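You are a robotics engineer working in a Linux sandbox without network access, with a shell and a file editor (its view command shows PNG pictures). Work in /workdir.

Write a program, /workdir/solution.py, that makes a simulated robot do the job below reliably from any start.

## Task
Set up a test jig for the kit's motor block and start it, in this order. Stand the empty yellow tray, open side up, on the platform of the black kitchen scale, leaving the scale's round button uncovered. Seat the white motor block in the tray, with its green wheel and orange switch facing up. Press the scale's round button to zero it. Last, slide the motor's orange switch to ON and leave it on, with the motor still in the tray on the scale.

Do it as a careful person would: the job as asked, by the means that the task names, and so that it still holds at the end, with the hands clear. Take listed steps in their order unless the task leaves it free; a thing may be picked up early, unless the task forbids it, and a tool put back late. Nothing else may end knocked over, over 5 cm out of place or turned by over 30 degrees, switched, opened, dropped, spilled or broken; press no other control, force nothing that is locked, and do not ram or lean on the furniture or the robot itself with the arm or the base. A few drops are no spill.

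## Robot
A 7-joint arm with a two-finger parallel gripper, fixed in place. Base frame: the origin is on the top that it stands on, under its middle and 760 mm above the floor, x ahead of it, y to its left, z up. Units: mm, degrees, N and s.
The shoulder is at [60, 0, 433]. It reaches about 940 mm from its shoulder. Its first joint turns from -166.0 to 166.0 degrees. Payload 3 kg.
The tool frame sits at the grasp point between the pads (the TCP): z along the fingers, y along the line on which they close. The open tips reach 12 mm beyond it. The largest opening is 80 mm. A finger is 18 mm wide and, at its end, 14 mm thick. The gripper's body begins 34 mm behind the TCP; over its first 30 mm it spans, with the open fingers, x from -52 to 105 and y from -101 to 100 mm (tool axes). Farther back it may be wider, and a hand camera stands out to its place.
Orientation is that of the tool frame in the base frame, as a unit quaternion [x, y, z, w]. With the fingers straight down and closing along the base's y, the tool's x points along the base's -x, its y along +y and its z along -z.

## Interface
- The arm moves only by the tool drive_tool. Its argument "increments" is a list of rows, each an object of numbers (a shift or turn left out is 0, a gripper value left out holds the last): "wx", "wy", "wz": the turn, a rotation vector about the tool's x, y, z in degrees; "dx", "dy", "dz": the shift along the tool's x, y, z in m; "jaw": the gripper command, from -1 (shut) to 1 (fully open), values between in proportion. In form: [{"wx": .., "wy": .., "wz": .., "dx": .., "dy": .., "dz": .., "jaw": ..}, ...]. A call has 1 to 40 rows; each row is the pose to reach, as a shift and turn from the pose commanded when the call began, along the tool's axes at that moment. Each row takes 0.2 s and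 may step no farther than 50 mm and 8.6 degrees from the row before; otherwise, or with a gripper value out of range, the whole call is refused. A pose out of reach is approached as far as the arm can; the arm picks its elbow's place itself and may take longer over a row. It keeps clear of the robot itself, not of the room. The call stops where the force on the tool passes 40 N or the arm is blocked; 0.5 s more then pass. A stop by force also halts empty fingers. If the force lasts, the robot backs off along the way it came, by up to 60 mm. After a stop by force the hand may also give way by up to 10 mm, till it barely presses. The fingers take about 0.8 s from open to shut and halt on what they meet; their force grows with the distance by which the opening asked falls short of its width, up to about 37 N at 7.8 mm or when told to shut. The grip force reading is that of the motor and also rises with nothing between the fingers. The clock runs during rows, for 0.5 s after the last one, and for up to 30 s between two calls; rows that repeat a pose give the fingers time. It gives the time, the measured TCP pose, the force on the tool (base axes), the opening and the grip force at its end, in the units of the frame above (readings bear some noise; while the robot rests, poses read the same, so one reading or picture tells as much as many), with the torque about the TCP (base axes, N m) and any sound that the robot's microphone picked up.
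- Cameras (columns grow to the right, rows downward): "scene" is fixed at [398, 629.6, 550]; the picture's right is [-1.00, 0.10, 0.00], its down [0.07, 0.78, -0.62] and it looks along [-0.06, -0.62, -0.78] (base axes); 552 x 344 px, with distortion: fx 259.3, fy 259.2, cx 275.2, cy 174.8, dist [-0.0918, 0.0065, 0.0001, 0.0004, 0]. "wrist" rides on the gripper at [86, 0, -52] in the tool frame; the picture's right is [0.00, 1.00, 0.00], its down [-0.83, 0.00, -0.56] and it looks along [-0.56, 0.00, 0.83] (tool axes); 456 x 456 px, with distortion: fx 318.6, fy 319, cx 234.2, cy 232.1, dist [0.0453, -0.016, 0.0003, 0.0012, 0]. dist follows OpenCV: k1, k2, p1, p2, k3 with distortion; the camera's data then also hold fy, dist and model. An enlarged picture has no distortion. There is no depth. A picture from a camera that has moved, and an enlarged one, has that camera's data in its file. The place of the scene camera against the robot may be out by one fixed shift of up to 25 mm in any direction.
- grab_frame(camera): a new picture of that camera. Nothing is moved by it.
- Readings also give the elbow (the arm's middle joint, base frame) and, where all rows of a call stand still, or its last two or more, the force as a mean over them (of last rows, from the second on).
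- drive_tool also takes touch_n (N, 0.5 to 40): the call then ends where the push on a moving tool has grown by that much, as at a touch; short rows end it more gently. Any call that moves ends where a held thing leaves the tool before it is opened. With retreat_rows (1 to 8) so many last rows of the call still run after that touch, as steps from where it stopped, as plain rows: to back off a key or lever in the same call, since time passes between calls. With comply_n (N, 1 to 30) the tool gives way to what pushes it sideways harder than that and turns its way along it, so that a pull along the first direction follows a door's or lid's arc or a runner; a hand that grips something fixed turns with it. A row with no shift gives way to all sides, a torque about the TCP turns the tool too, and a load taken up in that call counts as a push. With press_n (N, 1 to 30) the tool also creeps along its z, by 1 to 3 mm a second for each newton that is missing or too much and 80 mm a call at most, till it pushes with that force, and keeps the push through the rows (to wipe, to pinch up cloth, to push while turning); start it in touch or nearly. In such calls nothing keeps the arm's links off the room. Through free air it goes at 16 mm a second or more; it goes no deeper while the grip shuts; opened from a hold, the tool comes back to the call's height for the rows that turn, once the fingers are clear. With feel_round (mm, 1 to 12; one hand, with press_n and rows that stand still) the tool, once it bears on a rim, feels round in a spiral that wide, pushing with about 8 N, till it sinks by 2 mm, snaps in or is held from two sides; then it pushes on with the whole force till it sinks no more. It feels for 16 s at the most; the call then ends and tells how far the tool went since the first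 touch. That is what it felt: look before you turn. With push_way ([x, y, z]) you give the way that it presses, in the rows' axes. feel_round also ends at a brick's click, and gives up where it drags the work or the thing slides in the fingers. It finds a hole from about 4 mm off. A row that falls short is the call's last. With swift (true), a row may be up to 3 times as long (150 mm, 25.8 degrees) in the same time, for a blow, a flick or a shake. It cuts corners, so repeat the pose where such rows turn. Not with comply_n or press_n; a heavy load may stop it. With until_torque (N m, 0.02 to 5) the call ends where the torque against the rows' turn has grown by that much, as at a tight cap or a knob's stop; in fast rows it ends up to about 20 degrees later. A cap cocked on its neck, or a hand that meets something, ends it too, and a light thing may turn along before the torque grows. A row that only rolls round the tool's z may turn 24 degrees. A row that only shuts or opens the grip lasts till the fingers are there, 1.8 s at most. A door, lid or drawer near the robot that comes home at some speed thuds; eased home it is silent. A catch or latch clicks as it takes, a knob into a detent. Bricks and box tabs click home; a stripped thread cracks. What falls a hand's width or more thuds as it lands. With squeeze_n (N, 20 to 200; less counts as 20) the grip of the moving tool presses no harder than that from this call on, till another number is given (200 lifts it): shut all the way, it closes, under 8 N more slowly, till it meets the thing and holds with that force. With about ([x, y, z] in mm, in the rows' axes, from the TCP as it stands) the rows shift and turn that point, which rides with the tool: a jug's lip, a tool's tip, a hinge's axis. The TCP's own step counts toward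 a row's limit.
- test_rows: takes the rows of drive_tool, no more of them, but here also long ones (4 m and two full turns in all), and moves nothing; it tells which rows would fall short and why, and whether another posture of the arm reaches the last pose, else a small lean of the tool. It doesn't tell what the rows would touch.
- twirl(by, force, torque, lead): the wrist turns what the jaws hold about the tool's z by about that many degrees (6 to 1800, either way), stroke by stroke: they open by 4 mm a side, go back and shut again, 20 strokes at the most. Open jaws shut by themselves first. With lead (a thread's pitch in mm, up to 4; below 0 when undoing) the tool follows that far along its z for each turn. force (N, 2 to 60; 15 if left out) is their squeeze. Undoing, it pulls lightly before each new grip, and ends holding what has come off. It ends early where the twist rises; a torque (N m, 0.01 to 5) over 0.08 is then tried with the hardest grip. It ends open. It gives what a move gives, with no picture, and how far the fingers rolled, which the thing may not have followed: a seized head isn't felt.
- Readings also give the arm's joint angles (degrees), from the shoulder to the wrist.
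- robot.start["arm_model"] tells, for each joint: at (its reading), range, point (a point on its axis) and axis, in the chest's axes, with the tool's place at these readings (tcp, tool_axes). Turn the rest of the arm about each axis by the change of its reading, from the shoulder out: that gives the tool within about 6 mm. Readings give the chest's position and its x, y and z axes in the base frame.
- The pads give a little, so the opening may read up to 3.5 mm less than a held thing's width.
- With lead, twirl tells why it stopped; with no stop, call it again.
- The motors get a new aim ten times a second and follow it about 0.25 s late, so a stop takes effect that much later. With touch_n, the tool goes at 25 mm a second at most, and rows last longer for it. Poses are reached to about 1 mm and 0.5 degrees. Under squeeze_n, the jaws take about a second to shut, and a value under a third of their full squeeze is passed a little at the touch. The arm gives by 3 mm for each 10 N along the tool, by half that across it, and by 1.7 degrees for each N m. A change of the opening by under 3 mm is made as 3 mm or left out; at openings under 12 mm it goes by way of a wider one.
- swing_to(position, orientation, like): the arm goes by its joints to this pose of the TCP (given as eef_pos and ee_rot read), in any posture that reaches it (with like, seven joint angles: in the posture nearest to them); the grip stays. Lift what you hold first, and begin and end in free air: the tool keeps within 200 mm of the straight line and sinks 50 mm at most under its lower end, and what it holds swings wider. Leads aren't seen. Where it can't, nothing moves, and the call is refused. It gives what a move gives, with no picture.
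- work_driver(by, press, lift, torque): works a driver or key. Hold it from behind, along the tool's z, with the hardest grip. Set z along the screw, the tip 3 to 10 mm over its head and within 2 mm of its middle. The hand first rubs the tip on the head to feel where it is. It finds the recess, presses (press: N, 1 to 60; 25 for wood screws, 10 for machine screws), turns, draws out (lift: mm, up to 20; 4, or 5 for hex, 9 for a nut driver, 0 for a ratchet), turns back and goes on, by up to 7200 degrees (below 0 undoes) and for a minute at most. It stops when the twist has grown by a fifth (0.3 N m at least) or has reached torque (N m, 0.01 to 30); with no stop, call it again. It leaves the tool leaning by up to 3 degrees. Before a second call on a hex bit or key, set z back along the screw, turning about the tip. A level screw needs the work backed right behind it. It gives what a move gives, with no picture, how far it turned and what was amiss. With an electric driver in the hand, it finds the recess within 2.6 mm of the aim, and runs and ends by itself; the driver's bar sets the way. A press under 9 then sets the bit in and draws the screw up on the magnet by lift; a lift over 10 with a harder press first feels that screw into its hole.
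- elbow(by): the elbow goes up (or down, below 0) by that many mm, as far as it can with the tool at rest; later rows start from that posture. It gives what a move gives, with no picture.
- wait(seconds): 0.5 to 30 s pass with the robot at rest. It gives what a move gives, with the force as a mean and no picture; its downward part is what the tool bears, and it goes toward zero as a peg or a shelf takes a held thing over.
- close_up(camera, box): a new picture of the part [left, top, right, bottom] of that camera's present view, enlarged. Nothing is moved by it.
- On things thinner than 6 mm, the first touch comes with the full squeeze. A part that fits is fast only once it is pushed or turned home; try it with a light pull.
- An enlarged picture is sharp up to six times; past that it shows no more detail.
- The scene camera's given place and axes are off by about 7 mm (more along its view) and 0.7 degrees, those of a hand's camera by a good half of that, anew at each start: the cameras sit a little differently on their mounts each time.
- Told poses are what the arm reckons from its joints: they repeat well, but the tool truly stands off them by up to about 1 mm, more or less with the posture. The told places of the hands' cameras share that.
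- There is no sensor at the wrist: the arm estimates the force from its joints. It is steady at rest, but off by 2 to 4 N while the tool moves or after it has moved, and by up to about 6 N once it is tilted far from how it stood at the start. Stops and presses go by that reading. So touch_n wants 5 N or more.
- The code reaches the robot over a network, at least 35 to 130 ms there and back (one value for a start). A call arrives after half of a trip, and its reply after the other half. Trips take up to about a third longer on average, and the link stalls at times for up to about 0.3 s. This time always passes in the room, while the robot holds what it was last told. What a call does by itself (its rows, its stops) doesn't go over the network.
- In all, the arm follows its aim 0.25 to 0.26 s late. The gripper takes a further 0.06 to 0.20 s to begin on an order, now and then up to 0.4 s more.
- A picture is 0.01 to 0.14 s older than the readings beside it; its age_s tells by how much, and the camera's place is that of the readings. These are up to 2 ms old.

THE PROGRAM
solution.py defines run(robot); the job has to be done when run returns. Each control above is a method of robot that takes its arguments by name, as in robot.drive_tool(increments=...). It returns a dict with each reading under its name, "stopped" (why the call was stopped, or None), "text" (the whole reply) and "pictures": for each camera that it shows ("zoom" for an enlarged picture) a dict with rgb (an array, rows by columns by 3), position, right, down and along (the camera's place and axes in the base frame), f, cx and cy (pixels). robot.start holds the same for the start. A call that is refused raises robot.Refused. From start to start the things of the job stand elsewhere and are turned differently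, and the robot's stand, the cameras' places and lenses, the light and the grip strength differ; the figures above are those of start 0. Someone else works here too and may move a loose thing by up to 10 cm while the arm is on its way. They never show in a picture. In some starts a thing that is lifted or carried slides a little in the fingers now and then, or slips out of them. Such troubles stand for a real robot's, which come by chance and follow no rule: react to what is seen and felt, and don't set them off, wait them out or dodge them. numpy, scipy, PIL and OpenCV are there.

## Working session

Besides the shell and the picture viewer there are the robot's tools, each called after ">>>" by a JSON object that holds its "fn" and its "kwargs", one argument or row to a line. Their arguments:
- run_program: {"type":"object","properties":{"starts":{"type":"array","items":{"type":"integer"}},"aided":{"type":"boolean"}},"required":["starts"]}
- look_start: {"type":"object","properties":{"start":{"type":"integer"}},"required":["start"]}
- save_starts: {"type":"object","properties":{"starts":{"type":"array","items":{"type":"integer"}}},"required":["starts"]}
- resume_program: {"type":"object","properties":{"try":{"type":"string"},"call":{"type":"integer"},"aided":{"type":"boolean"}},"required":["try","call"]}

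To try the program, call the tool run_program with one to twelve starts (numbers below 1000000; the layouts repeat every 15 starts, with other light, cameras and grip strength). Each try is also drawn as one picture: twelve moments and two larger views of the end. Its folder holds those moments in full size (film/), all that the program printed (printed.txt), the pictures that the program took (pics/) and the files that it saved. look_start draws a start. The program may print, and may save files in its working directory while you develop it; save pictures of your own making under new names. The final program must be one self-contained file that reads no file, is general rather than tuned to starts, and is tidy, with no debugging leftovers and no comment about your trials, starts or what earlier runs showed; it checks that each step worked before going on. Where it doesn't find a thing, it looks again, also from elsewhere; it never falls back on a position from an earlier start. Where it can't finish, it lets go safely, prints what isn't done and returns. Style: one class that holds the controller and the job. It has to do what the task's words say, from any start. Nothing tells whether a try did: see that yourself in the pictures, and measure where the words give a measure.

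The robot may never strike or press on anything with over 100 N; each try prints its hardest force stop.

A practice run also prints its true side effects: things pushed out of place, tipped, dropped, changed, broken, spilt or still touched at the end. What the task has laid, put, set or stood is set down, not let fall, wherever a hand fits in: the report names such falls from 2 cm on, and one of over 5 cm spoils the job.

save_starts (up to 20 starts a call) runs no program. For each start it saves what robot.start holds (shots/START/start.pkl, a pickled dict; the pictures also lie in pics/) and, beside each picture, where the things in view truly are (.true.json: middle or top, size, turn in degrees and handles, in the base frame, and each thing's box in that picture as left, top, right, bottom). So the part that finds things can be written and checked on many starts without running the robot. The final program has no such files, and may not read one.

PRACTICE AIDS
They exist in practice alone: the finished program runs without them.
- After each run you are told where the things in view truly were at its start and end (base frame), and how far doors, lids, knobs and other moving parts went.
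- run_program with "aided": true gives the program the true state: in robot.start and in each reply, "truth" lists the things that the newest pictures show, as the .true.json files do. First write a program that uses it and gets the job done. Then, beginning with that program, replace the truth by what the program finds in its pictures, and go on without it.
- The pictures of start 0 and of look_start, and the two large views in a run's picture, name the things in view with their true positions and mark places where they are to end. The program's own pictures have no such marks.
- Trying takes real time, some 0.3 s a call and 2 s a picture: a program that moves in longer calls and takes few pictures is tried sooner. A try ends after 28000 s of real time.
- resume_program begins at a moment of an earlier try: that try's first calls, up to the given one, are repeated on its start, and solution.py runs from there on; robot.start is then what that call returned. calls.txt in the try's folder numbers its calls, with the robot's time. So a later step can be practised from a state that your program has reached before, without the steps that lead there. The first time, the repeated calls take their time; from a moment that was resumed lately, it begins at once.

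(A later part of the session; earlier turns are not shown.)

View /tmp/sc.png

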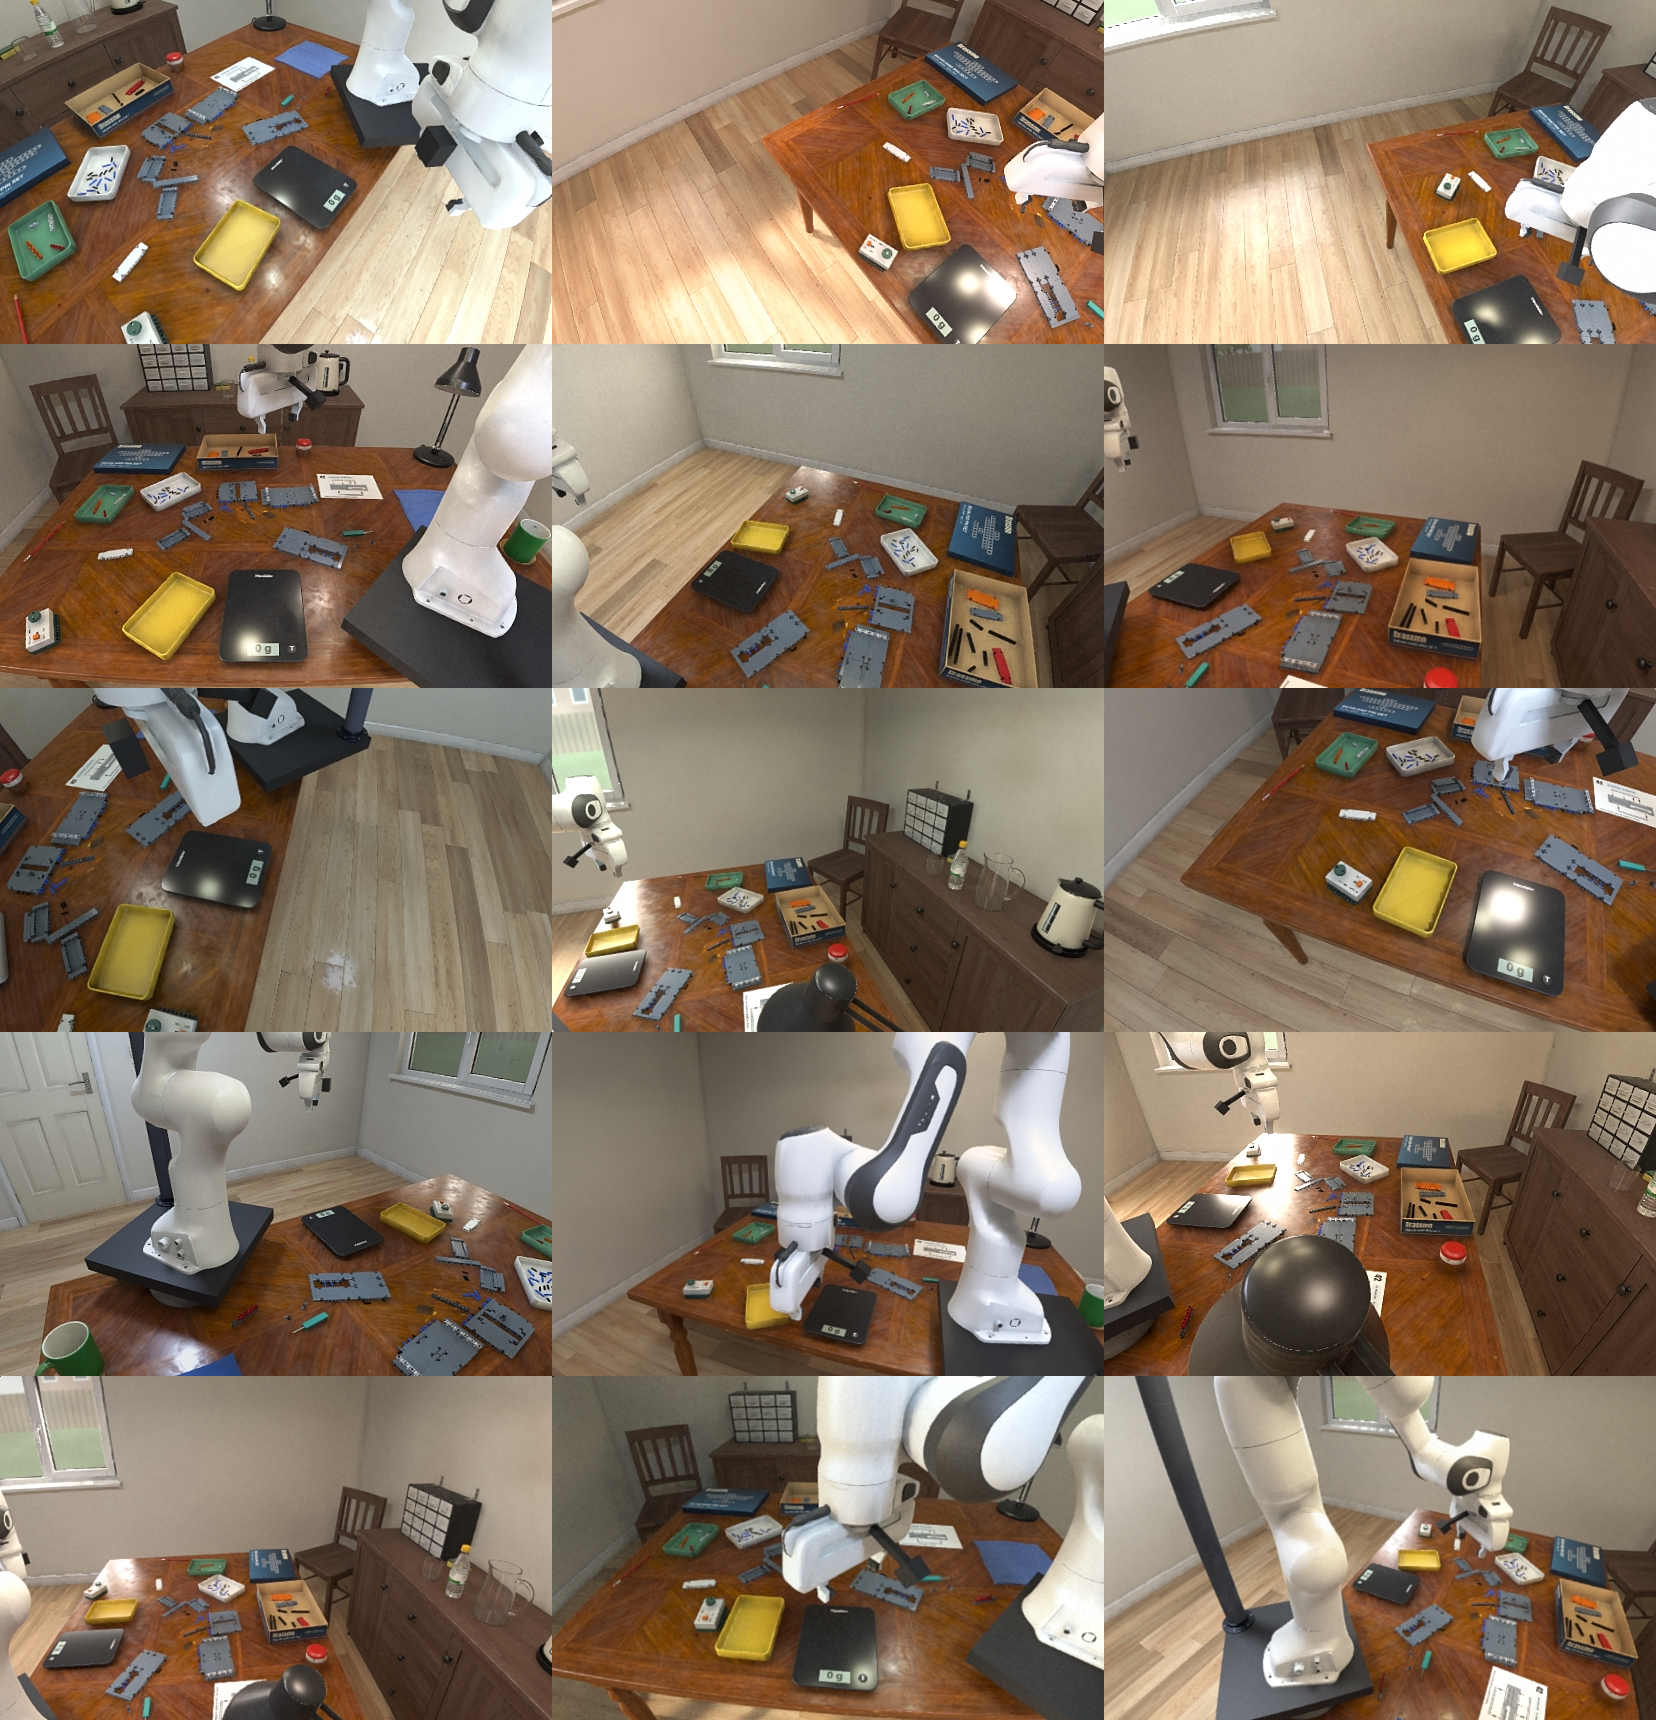

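View /tmp/wr.png

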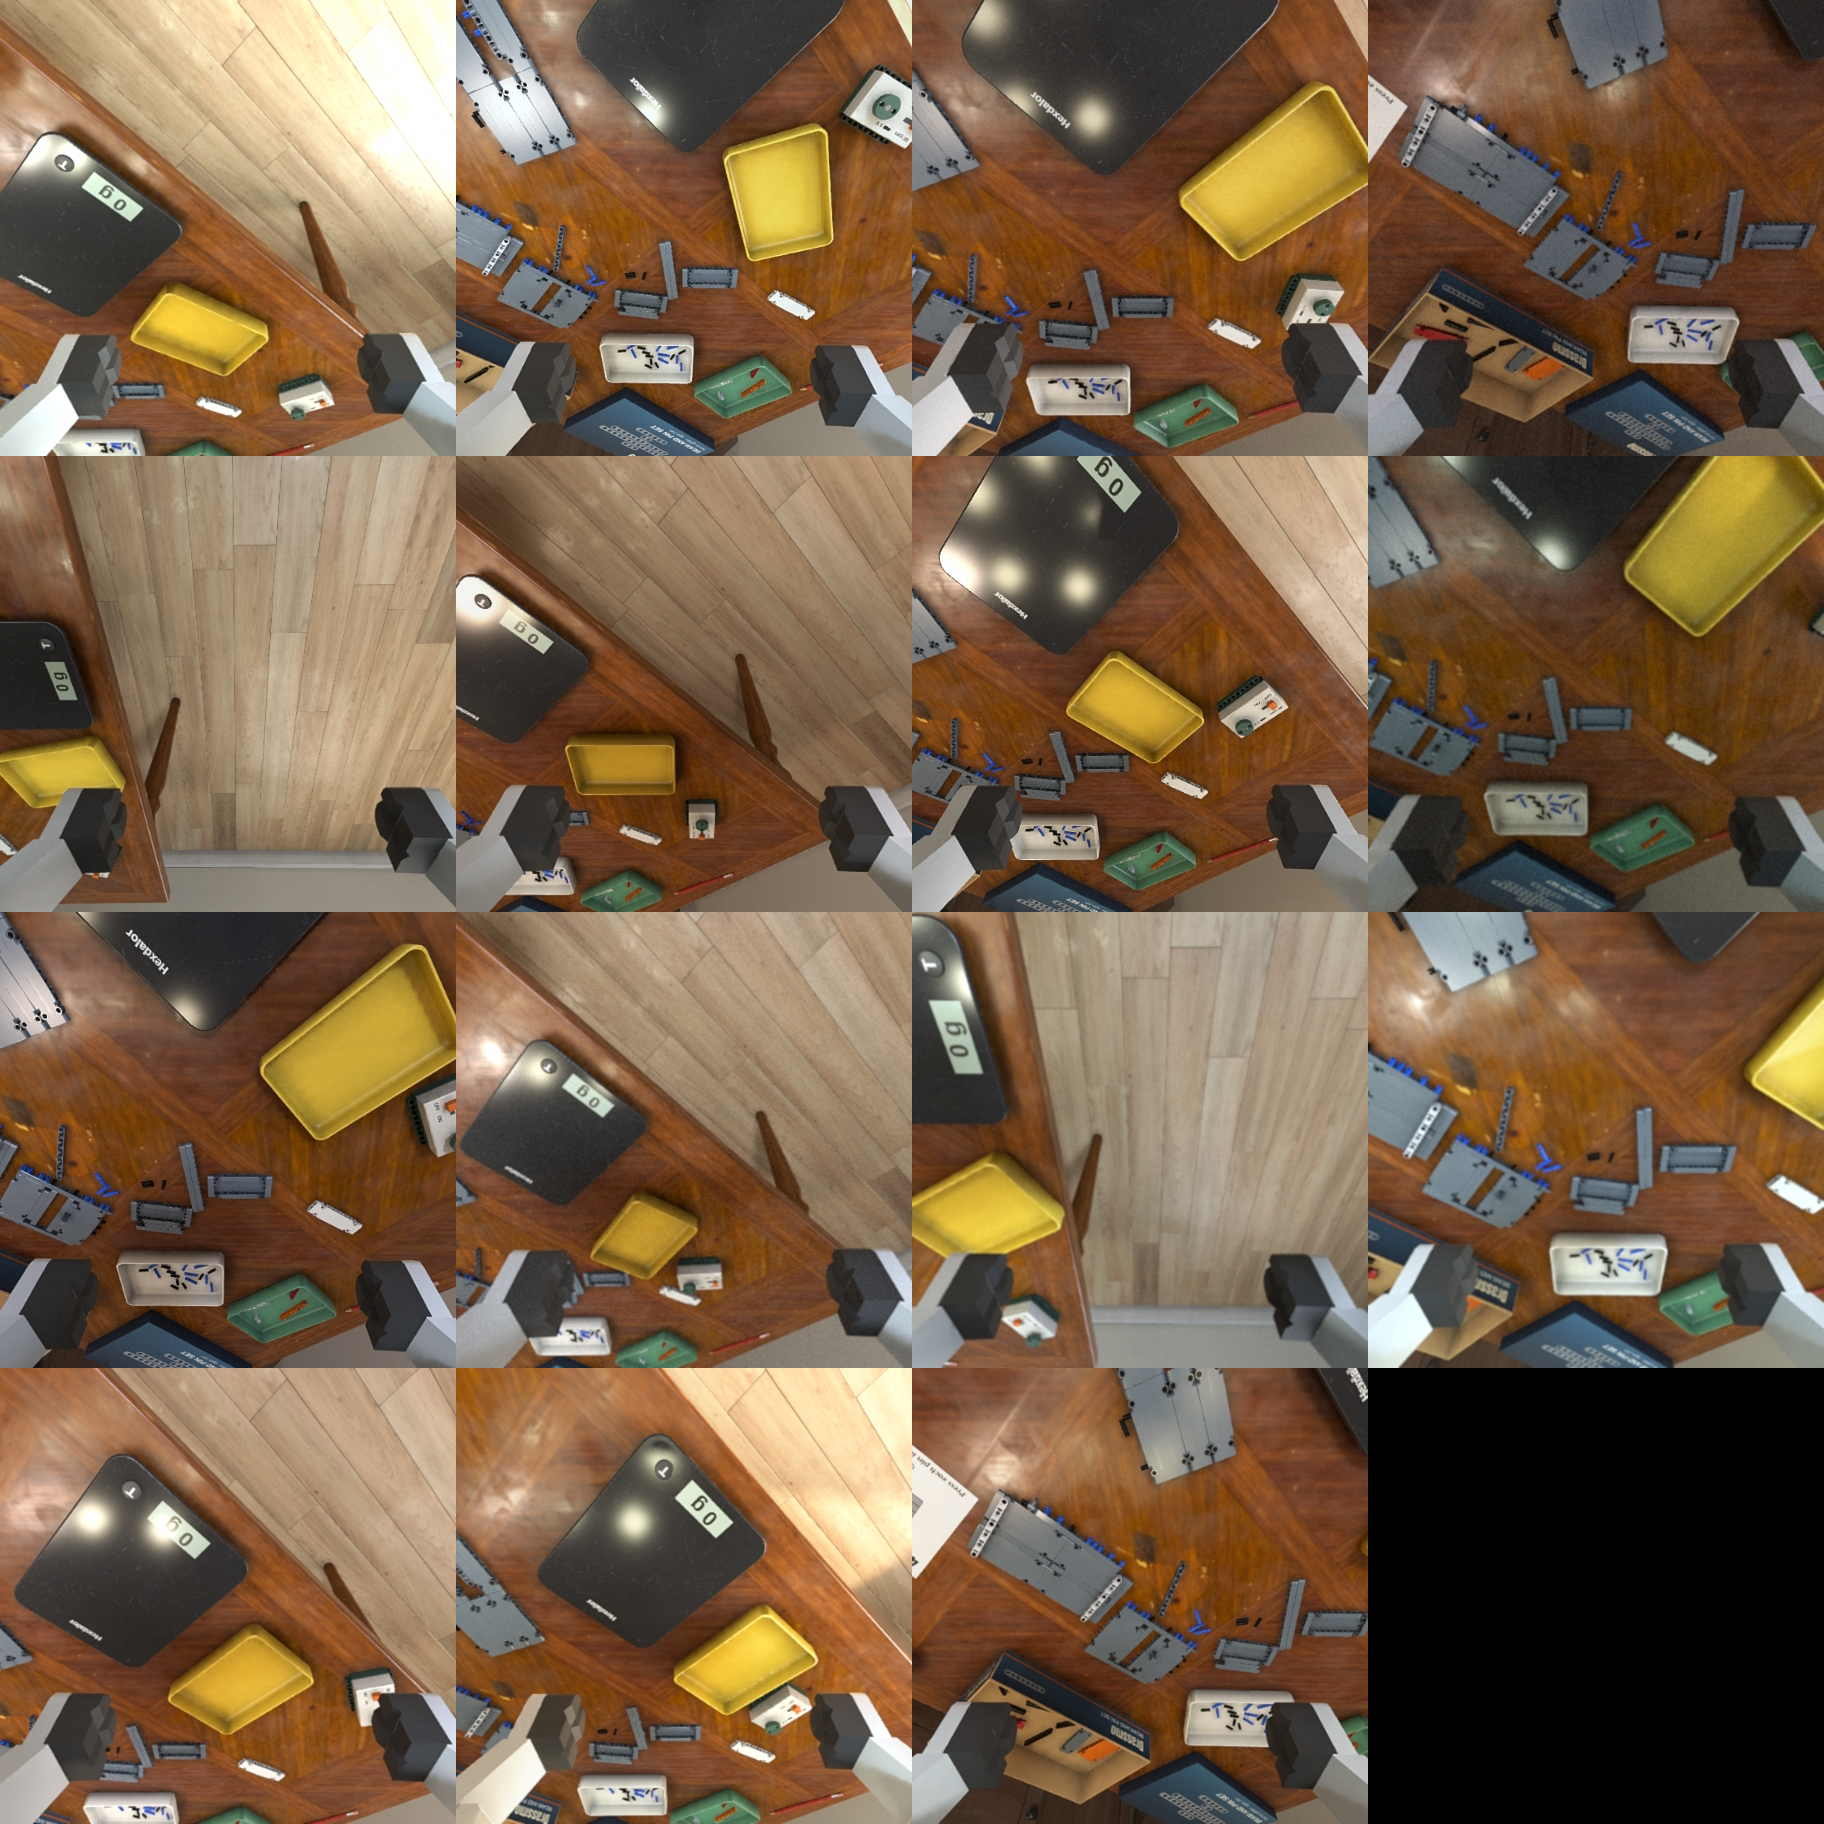

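```bash
cd /workdir; python3 -c "
import pickle, json, numpy as np
for s in range(15):
    d=pickle.load(open(f'shots/{s}/start.pkl','rb'))
    m=d['arm_model']
    th={}
    for c in ['scene','wrist']:
        for t in json.load(open(f'shots/{s}/pics/000_{c}.true.json'))['things']:
            th[t['name']+('_top' if 'top' in t else '')]=t
    sh=np.array(d['chest position'])+m['point'][1]
    mo=np.array(th['kit motor']['centre'])
    tr=np.array(th['spares tray']['centre'])
    w=d['pictures']['wrist']
    print(s,d['chest position'],m['point'][1],'motor r',np.hypot(*(mo-sh)[:2]).round(),'d',np.linalg.norm(mo-sh).round(),'az',np.degrees(np.arctan2((mo-sh)[1],(mo-sh)[0])).round(),th['kit motor']['yaw'],'tray r',np.hypot(*(tr-sh)[:2]).round(), w['position']-d['eef_pos'], w['along'],w['cx'],w['cy'],w['dist'])
"
```

```text
0 [-0.0, -0.1, 433.1] [60.0, 0.0, 0.0] motor r 824.0 d 923.0 az 45.0 -58.0 tray r 574.0 [-85.7  -0.3  50.1] [ 0.5634  0.0024 -0.8261] 234.2 232.1 [ 0.0453 -0.016   0.0003  0.0012  0.    ]
1 [-0.1, -0.0, 433.1] [60.0, 0.0, 0.0] motor r 668.0 d 788.0 az 55.0 -116.0 tray r 670.0 [-86.9  -0.5  50.7] [ 0.5629  0.0009 -0.8266] 234.2 232.1 [ 0.0453 -0.016   0.0003  0.0012  0.    ]
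2 [-0.1, -0.1, 433.0] [60.0, 0.0, 0.0] motor r 812.0 d 913.0 az 43.0 175.0 tray r 621.0 [-85.8  -0.3  50.7] [ 5.620e-01  5.000e-04 -8.272e-01] 234.2 232.1 [ 0.0453 -0.016   0.0003  0.0012  0.    ]
3 [-0.0, -0.1, 432.8] [60.0, 0.0, 0.0] motor r 832.0 d 930.0 az 51.0 -13.0 tray r 556.0 [-86.8   0.6  51.2] [ 5.620e-01  7.000e-04 -8.271e-01] 234.2 232.1 [ 0.0453 -0.016   0.0003  0.0012  0.    ]
4 [-0.0, 0.0, 433.0] [60.0, 0.0, 0.0] motor r 841.0 d 939.0 az 1.0 156.0 tray r 574.0 [-87.    0.1  50.6] [ 5.631e-01 -5.000e-04 -8.263e-01] 234.2 232.1 [ 0.0453 -0.016   0.0003  0.0012  0.    ]
5 [-0.2, -0.1, 433.0] [60.0, 0.0, 0.0] motor r 794.0 d 897.0 az 44.0 -179.0 tray r 596.0 [-86.2  -0.1  50.8] [ 0.5632  0.     -0.8263] 234.2 232.1 [ 0.0453 -0.016   0.0003  0.0012  0.    ]
6 [-0.1, -0.1, 433.0] [60.0, 0.0, 0.0] motor r 737.0 d 847.0 az 48.0 -44.0 tray r 628.0 [-85.7  -0.1  50.3] [ 0.5618  0.0028 -0.8273] 234.2 232.1 [ 0.0453 -0.016   0.0003  0.0012  0.    ]
7 [-0.0, 0.1, 432.9] [60.0, 0.0, 0.0] motor r 771.0 d 877.0 az 53.0 -112.0 tray r 578.0 [-86.3   0.6  50.4] [ 5.626e-01 -5.000e-04 -8.268e-01] 234.2 232.1 [ 0.0453 -0.016   0.0003  0.0012  0.    ]
8 [-0.0, -0.1, 433.1] [60.0, 0.0, 0.0] motor r 747.0 d 855.0 az 48.0 30.0 tray r 613.0 [-86.3  -0.8  50.9] [ 5.629e-01 -2.000e-04 -8.264e-01] 234.2 232.1 [ 0.0453 -0.016   0.0003  0.0012  0.    ]
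9 [0.0, -0.0, 433.2] [60.0, 0.0, 0.0] motor r 774.0 d 879.0 az 41.0 -86.0 tray r 631.0 [-86.9  -0.6  50.5] [ 0.5618  0.0009 -0.8273] 234.2 232.1 [ 0.0453 -0.016   0.0003  0.0012  0.    ]
10 [0.0, -0.2, 432.8] [60.0, 0.0, 0.0] motor r 800.0 d 902.0 az 3.0 22.0 tray r 557.0 [-86.1  -0.5  50.3] [ 5.612e-01 -8.000e-04 -8.277e-01] 234.2 232.1 [ 0.0453 -0.016   0.0003  0.0012  0.    ]
11 [0.1, 0.0, 432.9] [60.0, 0.0, 0.0] motor r 812.0 d 912.0 az 51.0 -115.0 tray r 590.0 [-86.3  -0.6  50.7] [ 5.621e-01 -5.000e-04 -8.271e-01] 234.2 232.1 [ 0.0453 -0.016   0.0003  0.0012  0.    ]
12 [0.1, 0.1, 433.0] [60.0, 0.0, 0.0] motor r 767.0 d 873.0 az 53.0 17.0 tray r 607.0 [-86.1   0.   50.7] [ 0.5624 -0.0009 -0.8269] 234.2 232.1 [ 0.0453 -0.016   0.0003  0.0012  0.    ]
13 [0.0, -0.0, 433.0] [60.0, 0.0, 0.0] motor r 771.0 d 876.0 az 43.0 -39.0 tray r 658.0 [-78.7   0.1  38.5] [ 5.615e-01 -1.000e-04 -8.275e-01] 234.2 232.1 [ 0.0453 -0.016   0.0003  0.0012  0.    ]
14 [-0.1, -0.0, 433.1] [60.0, 0.0, 0.0] motor r 842.0 d 940.0 az 46.0 -121.0 tray r 596.0 [-86.8   0.5  50.4] [ 5.630e-01 -8.000e-04 -8.265e-01] 234.2 232.1 [ 0.0453 -0.016   0.0003  0.0012  0.    ]
```

>>> {"fn": "look_start", "kwargs": {
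  "start": 4
}}

```text
t: 0.0
eef_pos: [302.1, 302.8, 324.2]
ee_rot: [0.0, 1.0, 0.0, 0.0]
force: [0.0, 0.0, 0.0]
moment: [0.0, 0.0, 0.0]
grip_width: 79.9
finger_force: 0.1
joint angles: [48.7, -18.2, 2.8, 155.8, 1.3, 42.4, 50.4]
elbow: [42.9, -13.1, 759.0]
chest position: [-0.0, 0.0, 433.0]
chest axes: [[1.0, -0.0004, 0.0], [0.0004, 1.0, 0.0], [0.0, 0.0, 1.0]]
pictures: runs/002_start4/pics/000_scene.png, runs/002_start4/pics/000_wrist.png
```

```bash
mkdir -p /workdir/dev; cd /workdir; cat > dev/base.py <<'EOF'
import pickle, time
import numpy as np
from scipy.spatial.transform import Rotation as Rot

def unit(v):
    v=np.asarray(v,float); return v/np.linalg.norm(v)
def down(yaw):
    """tool x points along yaw"""
    c,s=np.cos(np.radians(yaw)),np.sin(np.radians(yaw))
    x=np.array([c,s,0]); z=np.array([0,0,-1.]); return np.column_stack([x,np.cross(z,x),z])
class B:
    def __init__(s,robot):
        s.r=robot; s.last=robot.start; s.n=0; s.truth={}; s.upd(robot.start); s.log=[]
    def upd(s,o):
        if 'eef_pos' in o: s.last=o
        for t in o.get('truth',[]) if isinstance(o.get('truth',[]),list) else o['truth']['things']:
            s.truth[t['name']+('_top' if 'top' in t else '')]=t
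        return o
    @property
    def p(s): return np.array(s.last['eef_pos'],float)
    @property
    def R(s): return Rot.from_quat(s.last['ee_rot']).as_matrix()
    def rows(s,p,R,step=40,turn=7.5,jaw=None):
        d=s.R.T@(np.asarray(p,float)-s.p); w=Rot.from_matrix(s.R.T@R).as_rotvec(degrees=True)
        n=max(1,int(np.ceil(max(np.linalg.norm(d)/step,np.linalg.norm(w)/turn))))
        rows=[]
        for k in range(1,n+1):
            f=k/n
            r=dict(zip(('dx','dy','dz','wx','wy','wz'),map(float,list(d*f/1000)+list(w*f))))
            if jaw is not None: r['jaw']=jaw
            rows.append(r)
        return rows
    def move(s,p,R=None,step=40,turn=7.5,jaw=None,hold=0,**kw):
        if R is None: R=s.R
        rows=s.rows(p,R,step,turn,jaw); rows+= [rows[-1]]*hold
        o=s.upd(s.r.drive_tool(increments=rows[:40],**kw))
        print('move',np.round(p,1),'->',o['eef_pos'],'F',o['force'],'M',o['moment'],'w',o['grip_width'],o['finger_force'],'q',o['joint angles'],o['stopped'],list(o.get('pictures',{})))
        return o
    def swing(s,p,R,like=None):
        kw={} if like is None else dict(like=list(map(float,like)))
        o=s.upd(s.r.swing_to(position=list(map(float,p)),orientation=list(map(float,Rot.from_matrix(R).as_quat())),**kw))
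        print('swing',np.round(p,1),'->',o['eef_pos'],'q',o['joint angles'],o['stopped'])
        return o
    def jaw(s,w,**kw):
        o=s.upd(s.r.drive_tool(increments=[dict(jaw=w/40-1)]*2,**kw))
        print('jaw',w,o['grip_width'],o['finger_force'],o['force'],o['stopped'])
        return o
    def snap(s,name,cam='wrist'):
        o=s.upd(s.r.grab_frame(camera=cam)); s.save(name,o); return o['pictures'][cam]
    def zoom(s,name,box,cam='wrist'):
        o=s.upd(s.r.close_up(camera=cam,box=[int(b) for b in box])); s.save(name,o); return o['pictures']['zoom']
    def save(s,name,o):
        o=dict(o); o['pose']=(s.p,s.R); o['alltruth']=dict(s.truth)
        pickle.dump(o,open(f'{name}.pkl','wb'))
def proj(c,P):
    d=np.asarray(P,float)-c['position']
    return np.array([c['cx']+c['f']*(d@c['right'])/(d@c['along']),c['cy']+c['f']*(d@c['down'])/(d@c['along'])])
EOF
cat > dev/ex1.py <<'EOF'
def run(robot):
    b=B(robot)
    print(type(robot.start['truth']), dir(robot))
    T=b.truth
    for name,key,half in (('scale','kitchen scale',130),('tray','spares tray',110),('motor','kit motor',60)):
        c=np.array(T[key]['centre'])
        az=np.degrees(np.arctan2(c[1],c[0]-60))
        R=down(az+180)
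        for h in (220,100):
            u=np.array([np.cos(np.radians(az)),np.sin(np.radians(az)),0])
            p=c+np.array([0,0,h])-u*((h+52)*0.6-86)
            b.move(p,R)
            pic=b.snap(f'{name}{h}')
            uv=proj(pic,c); r=half*318/((c-pic['position'])@pic['along'])
            try:
                z=b.zoom(f'{name}{h}z',np.clip([uv[0]-r,uv[1]-r,uv[0]+r,uv[1]+r],0,455))
                print({k:(v if k!='rgb' else v.shape) for k,v in z.items()})
            except robot.Refused as e: print(e)
    c=np.array(T['kit motor']['centre'])
    for k,yaw in enumerate((az+90,az,az-90)):
        R=down(yaw)
        p=c+np.array([0,0,90])+R[:,0]*30
        b.move(p,R)
        pic=b.snap(f'm{k}')
        uv=proj(pic,c); r=55*318/((c-pic['position'])@pic['along'])
        z=b.zoom(f'm{k}z',np.clip([uv[0]-r,uv[1]-r,uv[0]+r,uv[1]+r],0,455))
    b.jaw(0)
    b.snap('shut')
    b.zoom('shutz',[150,290,315,455])
    print(b.last['text'])
EOF
cat dev/base.py dev/ex1.py > solution.py
```

```text
(no output)
```

>>> {"fn": "run_program", "kwargs": {
  "starts": [1],
  "aided": true
}}

```text
start 1: the program ran to its end; ended at 20 s after 30 calls; force stops 0; side effects: none; picture: runs/003_start1/film.png
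truly, at the start (base frame, mm): spares tray middle [560.0, 446.0, 14.0], turned -163.0 degrees; kitchen scale pan top [380.0, 327.0, 18.0], turned -135.0 degrees; kit motor middle [447.0, 545.0, 16.0], turned -116.0 degrees; spares tray top [560.0, 446.0, 4.0], turned -163.0 degrees; kitchen scale tare button middle [268.0, 361.0, 19.0], slid to -0.0 (shut 0.0, open 2.0); motor switch middle [459.0, 570.0, 36.0], slid to 0.0 (shut 0.0, open 12.0); kitchen scale middle [368.0, 339.0, 9.0], turned -135.0 degrees; motor rotor middle [438.0, 527.0, 42.0], turned to -0.0 degrees (shut 0.0, open 360.0); wing section front left panel middle [454.0, 161.0, 4.0], turned -160.0 degrees; wing section middle panel middle [462.0, 138.0, 4.0], turned -160.0 degrees; wing section front right panel middle [371.0, 131.0, 4.0], turned -160.0 degrees; wing section back left panel middle [473.0, 108.0, 4.0], turned -160.0 degrees; wing section slot beam middle [377.0, 116.0, 4.0], turned -160.0 degrees; wing section long pin middle [377.0, 116.0, 4.0], turned -70.0 degrees; wing section long pin middle [362.0, 110.0, 4.0], turned -70.0 degrees; fifteen-hole beam middle [697.0, 298.0, 4.0], turned -175.0 degrees
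truly, at the end (base frame, mm): spares tray middle [560.0, 446.0, 14.0], turned -163.0 degrees; kitchen scale pan top [380.0, 327.0, 18.0], turned -135.0 degrees; kit motor middle [447.0, 545.0, 16.0], turned -116.0 degrees; spares tray top [560.0, 446.0, 4.0], turned -163.0 degrees; kitchen scale tare button middle [268.0, 361.0, 19.0], slid to -0.0 (shut 0.0, open 2.0); motor switch middle [459.0, 570.0, 36.0], slid to 0.0 (shut 0.0, open 12.0); motor rotor middle [438.0, 527.0, 42.0], turned to -0.0 degrees (shut 0.0, open 360.0); kitchen scale middle [368.0, 339.0, 9.0], turned -135.0 degrees; narrow panel middle [771.0, 502.0, 4.0], turned -123.0 degrees; wide panel middle [710.0, 359.0, 4.0], turned -90.0 degrees; fifteen-hole beam middle [697.0, 298.0, 4.0], turned -175.0 degrees; fifteen-hole beam middle [700.0, 290.0, 4.0], turned -175.0 degrees; wing section front left panel middle [454.0, 161.0, 4.0], turned -160.0 degrees; wing section middle panel middle [462.0, 138.0, 4.0], turned -160.0 degrees
truly, parts that move: kitchen scale tare button slides from 0 (shut) to 2 (open) mm: -0 at the start, -0 to -0 on the way, -0 at the end; motor switch slides from 0 (shut) to 12 (open) mm: 0 at the start, 0 to 0 on the way, 0 at the end; motor rotor turns from 0 (shut) to 360 (open) degrees: -0 at the start, -0 to -0 on the way, -0 at the end
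.3] M [-0.09, -0.06, -0.24] w 80.0 0.0 q [39.3, 23.6, 2.4, 117.9, -1.3, 38.8, 1.1] None []
{'position': array([437.6, 336.3, 284. ]), 'right': array([-0.6632,  0.7484,  0.002 ]), 'down': array([0.6212, 0.549 , 0.5592]), 'along': array([ 0.4174,  0.3721, -0.8291]), 'f': 657.7, 'cx': 228.5, 'cy': 258.6, 'age_s': 0.081, 'rgb': (456, 456, 3)}
move [556.1 442.5 114. ] -> [557.0, 443.0, 115.3] F [-2.1, 0.3, 0.9] M [0.08, -0.15, -0.12] w 80.0 0.1 q [41.3, 47.2, 0.5, 97.4, -0.7, 35.3, 0.3] None []
{'position': array([491.8, 384.4, 165.2]), 'right': array([-0.6692,  0.7431, -0.002 ]), 'down': array([0.6131, 0.5536, 0.5635]), 'along': array([ 0.42  ,  0.3758, -0.826 ]), 'f': 372.7, 'cx': 228.1, 'cy': 248.4, 'age_s': 0.091, 'rgb': (456, 456, 3)}
move [402.3 482.1 236. ] -> [401.0, 481.5, 235.3] F [1.6, 0.6, -0.2] M [0.03, 0.17, -0.13] w 80.0 0.0 q [49.1, 22.8, 5.7, 119.2, -3.8, 37.7, 2.8] None []
{'position': array([350.7, 410.7, 285.1]), 'right': array([-0.8156,  0.5786, -0.0023]), 'down': array([0.4747, 0.6713, 0.5693]), 'along': array([ 0.3309,  0.4632, -0.8222]), 'f': 1202.1, 'cx': 230.6, 'cy': 294.0, 'age_s': 0.088, 'rgb': (456, 456, 3)}
move [444.  540.8 116. ] -> [444.5, 540.9, 115.7] F [1.6, -0.2, 0.6] M [0.01, 0.33, -0.1] w 80.0 0.1 q [50.3, 47.0, 4.6, 97.7, -5.7, 35.7, 3.6] None []
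{'position': array([393.6, 469.5, 166.2]), 'right': array([-0.8143,  0.5803,  0.    ]), 'down': array([0.4814, 0.6754, 0.5587]), 'along': array([ 0.3242,  0.455 , -0.8294]), 'f': 673.0, 'cx': 227.6, 'cy': 257.3, 'age_s': 0.088, 'rgb': (456, 456, 3)}
move [422.5 562.4 106. ] -> [422.0, 562.5, 105.6] F [1.9, -0.5, -0.1] M [0.11, 0.39, -0.14] w 80.0 0.1 q [69.0, 49.9, -12.7, 95.6, 16.6, 36.4, 82.6] None []
move [464.4 569.5 106. ] -> [452.8, 566.7, 105.8] F [-0.2, 0.5, -0.3] M [-0.04, 0.16, 0.01] w 80.0 0.1 q [104.1, 85.9, -70.6, 84.7, 83.8, 71.2, 118.7] None []
move [471.5 527.6 106. ] -> [450.8, 567.5, 105.2] F [1.4, -0.6, -0.2] M [0.15, 0.19, -0.11] w 80.0 0.0 q [105.9, 91.4, -76.1, 84.7, 90.1, 76.0, 118.6] None []
jaw 0 0.0 16.4 [0.6, 0.1, -0.5] None
t: 19.8
eef_pos: [451.0, 567.5, 105.7]
ee_rot: [0.753, 0.657, 0.0, 0.0]
force: [0.6, 0.1, -0.5]
mean force: [0.55, 0.04, -0.26]
moment: [0.08, 0.07, -0.15]
grip_width: 0.0
finger_force: 16.4
joint angles: [105.9, 91.3, -76.0, 84.7, 90.0, 76.0, 118.8]
elbow: [51.1, 324.9, 405.9]
joints allow a turn about the tool's z of: [0.0, -320.0]
chest position: [-0.1, -0.0, 433.1]
chest axes: [[1.0, 0.0, 0.0], [0.0, 1.0, 0.0], [0.0, 0.0, 1.0]]
```

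```bash
cd /workdir/runs/003_start1; ls . pics; head -c 2500 printed.txt; cat calls.txt | head -40; cat > /workdir/dev/mont.py <<'EOF'
import sys,pickle,numpy as np
from PIL import Image, ImageDraw
def mont(ims,c,name,labels=None):
    H=max(i.shape[0] for i in ims);W=max(i.shape[1] for i in ims)
    r=(len(ims)+c-1)//c
    M=np.zeros((r*H,c*W,3),np.uint8)
    for k,i in enumerate(ims): M[k//c*H:k//c*H+i.shape[0],k%c*W:k%c*W+i.shape[1]]=i[...,:3]
    im=Image.fromarray(M)
    if labels:
        d=ImageDraw.Draw(im)
        for k,l in enumerate(labels): d.text((k%c*W+3,k//c*H+3),l,fill=(0,255,255))
    im.save(name)
if __name__=='__main__':
    ims=[]
    for f in sys.argv[3:]:
        if f.endswith('pkl'):
            d=pickle.load(open(f,'rb')); ims.append(list(d['pictures'].values())[-1]['rgb'])
        else: ims.append(np.array(Image.open(f).convert('RGB')))
    mont(ims,int(sys.argv[2]),sys.argv[1],[f[-30:] for f in sys.argv[3:]])
EOF
python3 /workdir/dev/mont.py /tmp/a.png 3 scale220z.pkl tray100z.pkl motor100z.pkl m0z.pkl m1z.pkl m1.pkl shut.pkl shutz.pkl scale100.pkl
```

```text
.:
calls.txt
film
film.png
m0.pkl
m0z.pkl
m1.pkl
m1z.pkl
m2.pkl
m2z.pkl
motor100.pkl
motor100z.pkl
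motor220.pkl
motor220z.pkl
pics
printed.txt
scale100.pkl
scale100z.pkl
scale220.pkl
scale220z.pkl
shut.pkl
shutz.pkl
solution.py
tray100.pkl
tray100z.pkl
tray220.pkl
tray220z.pkl

pics:
000_scene.json
000_scene.png
000_wrist.json
000_wrist.png
002_wrist.json
002_wrist.png
003_zoom.json
003_zoom.png
005_wrist.json
005_wrist.png
006_zoom.json
006_zoom.png
009_wrist.json
009_wrist.png
010_zoom.json
010_zoom.png
012_wrist.json
012_wrist.png
013_zoom.json
013_zoom.png
015_wrist.json
015_wrist.png
016_zoom.json
016_zoom.png
018_wrist.json
018_wrist.png
019_zoom.json
019_zoom.png
022_wrist.json
022_wrist.png
023_zoom.json
023_zoom.png
025_wrist.json
025_wrist.png
026_zoom.json
026_zoom.png
029_wrist.json
029_wrist.png
030_zoom.json
030_zoom.png
032_wrist.json
032_wrist.png
033_zoom.json
033_zoom.png
<class 'list'> ['Refused', '__class__', '__delattr__', '__dict__', '__dir__', '__doc__', '__eq__', '__firstlineno__', '__format__', '__ge__', '__getattr__', '__getattribute__', '__getstate__', '__gt__', '__hash__', '__init__', '__init_subclass__', '__le__', '__lt__', '__module__', '__ne__', '__new__', '__reduce__', '__reduce_ex__', '__repr__', '__setattr__', '__sizeof__', '__static_attributes__', '__str__', '__subclasshook__', '__weakref__', '_answer', '_n', 'start']
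move [316.1 281.9 229. ] -> [316.2, 281.1, 228.8] F [0.6, 0.7, 0.2] M [-0.09, 0.31, -0.12] w 80.0 0.1 q [43.9, -3.8, 3.9, 160.1, 0.8, 23.6, -0.6] None []
{'position': array([257.3, 216.6, 279.3]), 'right': array([-0.7395,  0.6731,  0.0008]), 'down': array([0.5557, 0.61  , 0.5648]), 'along': array([ 0.3797,  0.4181, -0.8252]), 'f': 558.5, 'cx': 228.5, 'cy': 257.3, 'age_s': 0.073, 'rgb': (456, 456, 3)}
move [364.5 335.2 109. ] -> [364.4, 335.8, 109.7] F [-1.1, -1.0, -0.2] M [0.02, 0.06, 0.04] w 80.0 0.1 q [44.9, 26.4, 2.0, 143.0, -4.5, 10.7, 3.1] None []
{'position': array([306.1, 271.2, 160.2]), 'right': array([-7.442e-01,  6.680e-01,  5.000e-04]), 'down': array([0.5531, 0.6158, 0.5611]), 'along': array([ 0.3745,  0.4178, -0.8278]), 'f': 325.1, 'cx': 235.0, 'cy': 235.3, 'age_s': 0.073, 'rgb': (456, 456, 3)}
move [502.4 394.6 234. ] -> [502.5, 394.2, 233.2] F [-1.2, 0.4, -0.3] M [-0.09, -0.06, -0.24] w 80.0 0.0 q [39.3, 23.6, 2.4, 117.9, -1.3, 38.8, 1.1] None []
{'position': array([437.6, 336.3, 284. ]), 'right': array([-0.6632,  0.7484,  0.002 ]), 'down': array([0.6212, 0.549 , 0.5592]), 'along': array([ 0.4174,  0.3721, -0.8291]), 'f': 657.7, 'cx': 228.5, 'cy': 258.6, 'age_s': 0.081, 'rgb': (456, 456, 3)}
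move [556.1 442.5 114. ] -> [557.0, 443.0, 115.3] F [-2.1, 0.3, 0.9] M [0.08, -0.15, -0.12] w 80.0 0.1 q [41.3, 47.2, 0.5, 97.4, -0.7, 35.3, 0.3] None []
{'position': array([491.8, 384.4, 165.2]), 'right': array([-0.6692,  0.7431, -0.002 ]), 'down': array([0.6131, 0.5536, 0.5635]), 'along': array([ 0.42  ,  0.3758, -0.826 ]), 'f': 372.7, 'cx': 228.1, 'cy': 248.4, 'age_s': 0.091, 'rgb': (456, 456, 3)}
move [402.3 482.1 236. ] -> [401.0, 481.5, 235.3] F [1.6, 0.6, -0.2] M [0.03, 0.17, -0.13] w 80.0 0.0 q [49.1, 22.8, 5.7, 119.2, -3.8, 37.7, 2.8] None []
{'position': array([350.7, 410.7, 285.1]), 'right': array([-0.8156,  0.5786, -0.0023]), 'down': array([0.4747, 0.6713, 0.5693]), 'along': array([ 0.3309,  0.4632, -0.8222]), 'f': 1202.1, 'cx': 230.6, 'cy': 294.0, 'age_s': 0.088, 'rgb': (456, 4561 1.9 s drive_tool
2 2.0 s grab_frame
3 2.0 s close_up
4 3.4 s drive_tool
5 3.4 s grab_frame
6 3.5 s close_up
7 5.0 s drive_tool
8 5.1 s grab_frame
9 5.1 s close_up
10 6.5 s drive_tool
11 6.5 s grab_frame
12 6.6 s close_up
13 8.3 s drive_tool
14 8.4 s grab_frame
15 8.4 s close_up
16 9.8 s drive_tool
17 9.8 s grab_frame
18 9.8 s close_up
19 12.8 s drive_tool
20 12.8 s grab_frame
21 12.9 s close_up
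22 16.4 s drive_tool
23 16.4 s grab_frame
24 16.4 s close_up
25 17.9 s drive_tool
26 18.0 s grab_frame
27 18.0 s close_up
28 19.8 s drive_tool
29 19.8 s grab_frame
30 19.9 s close_up
```

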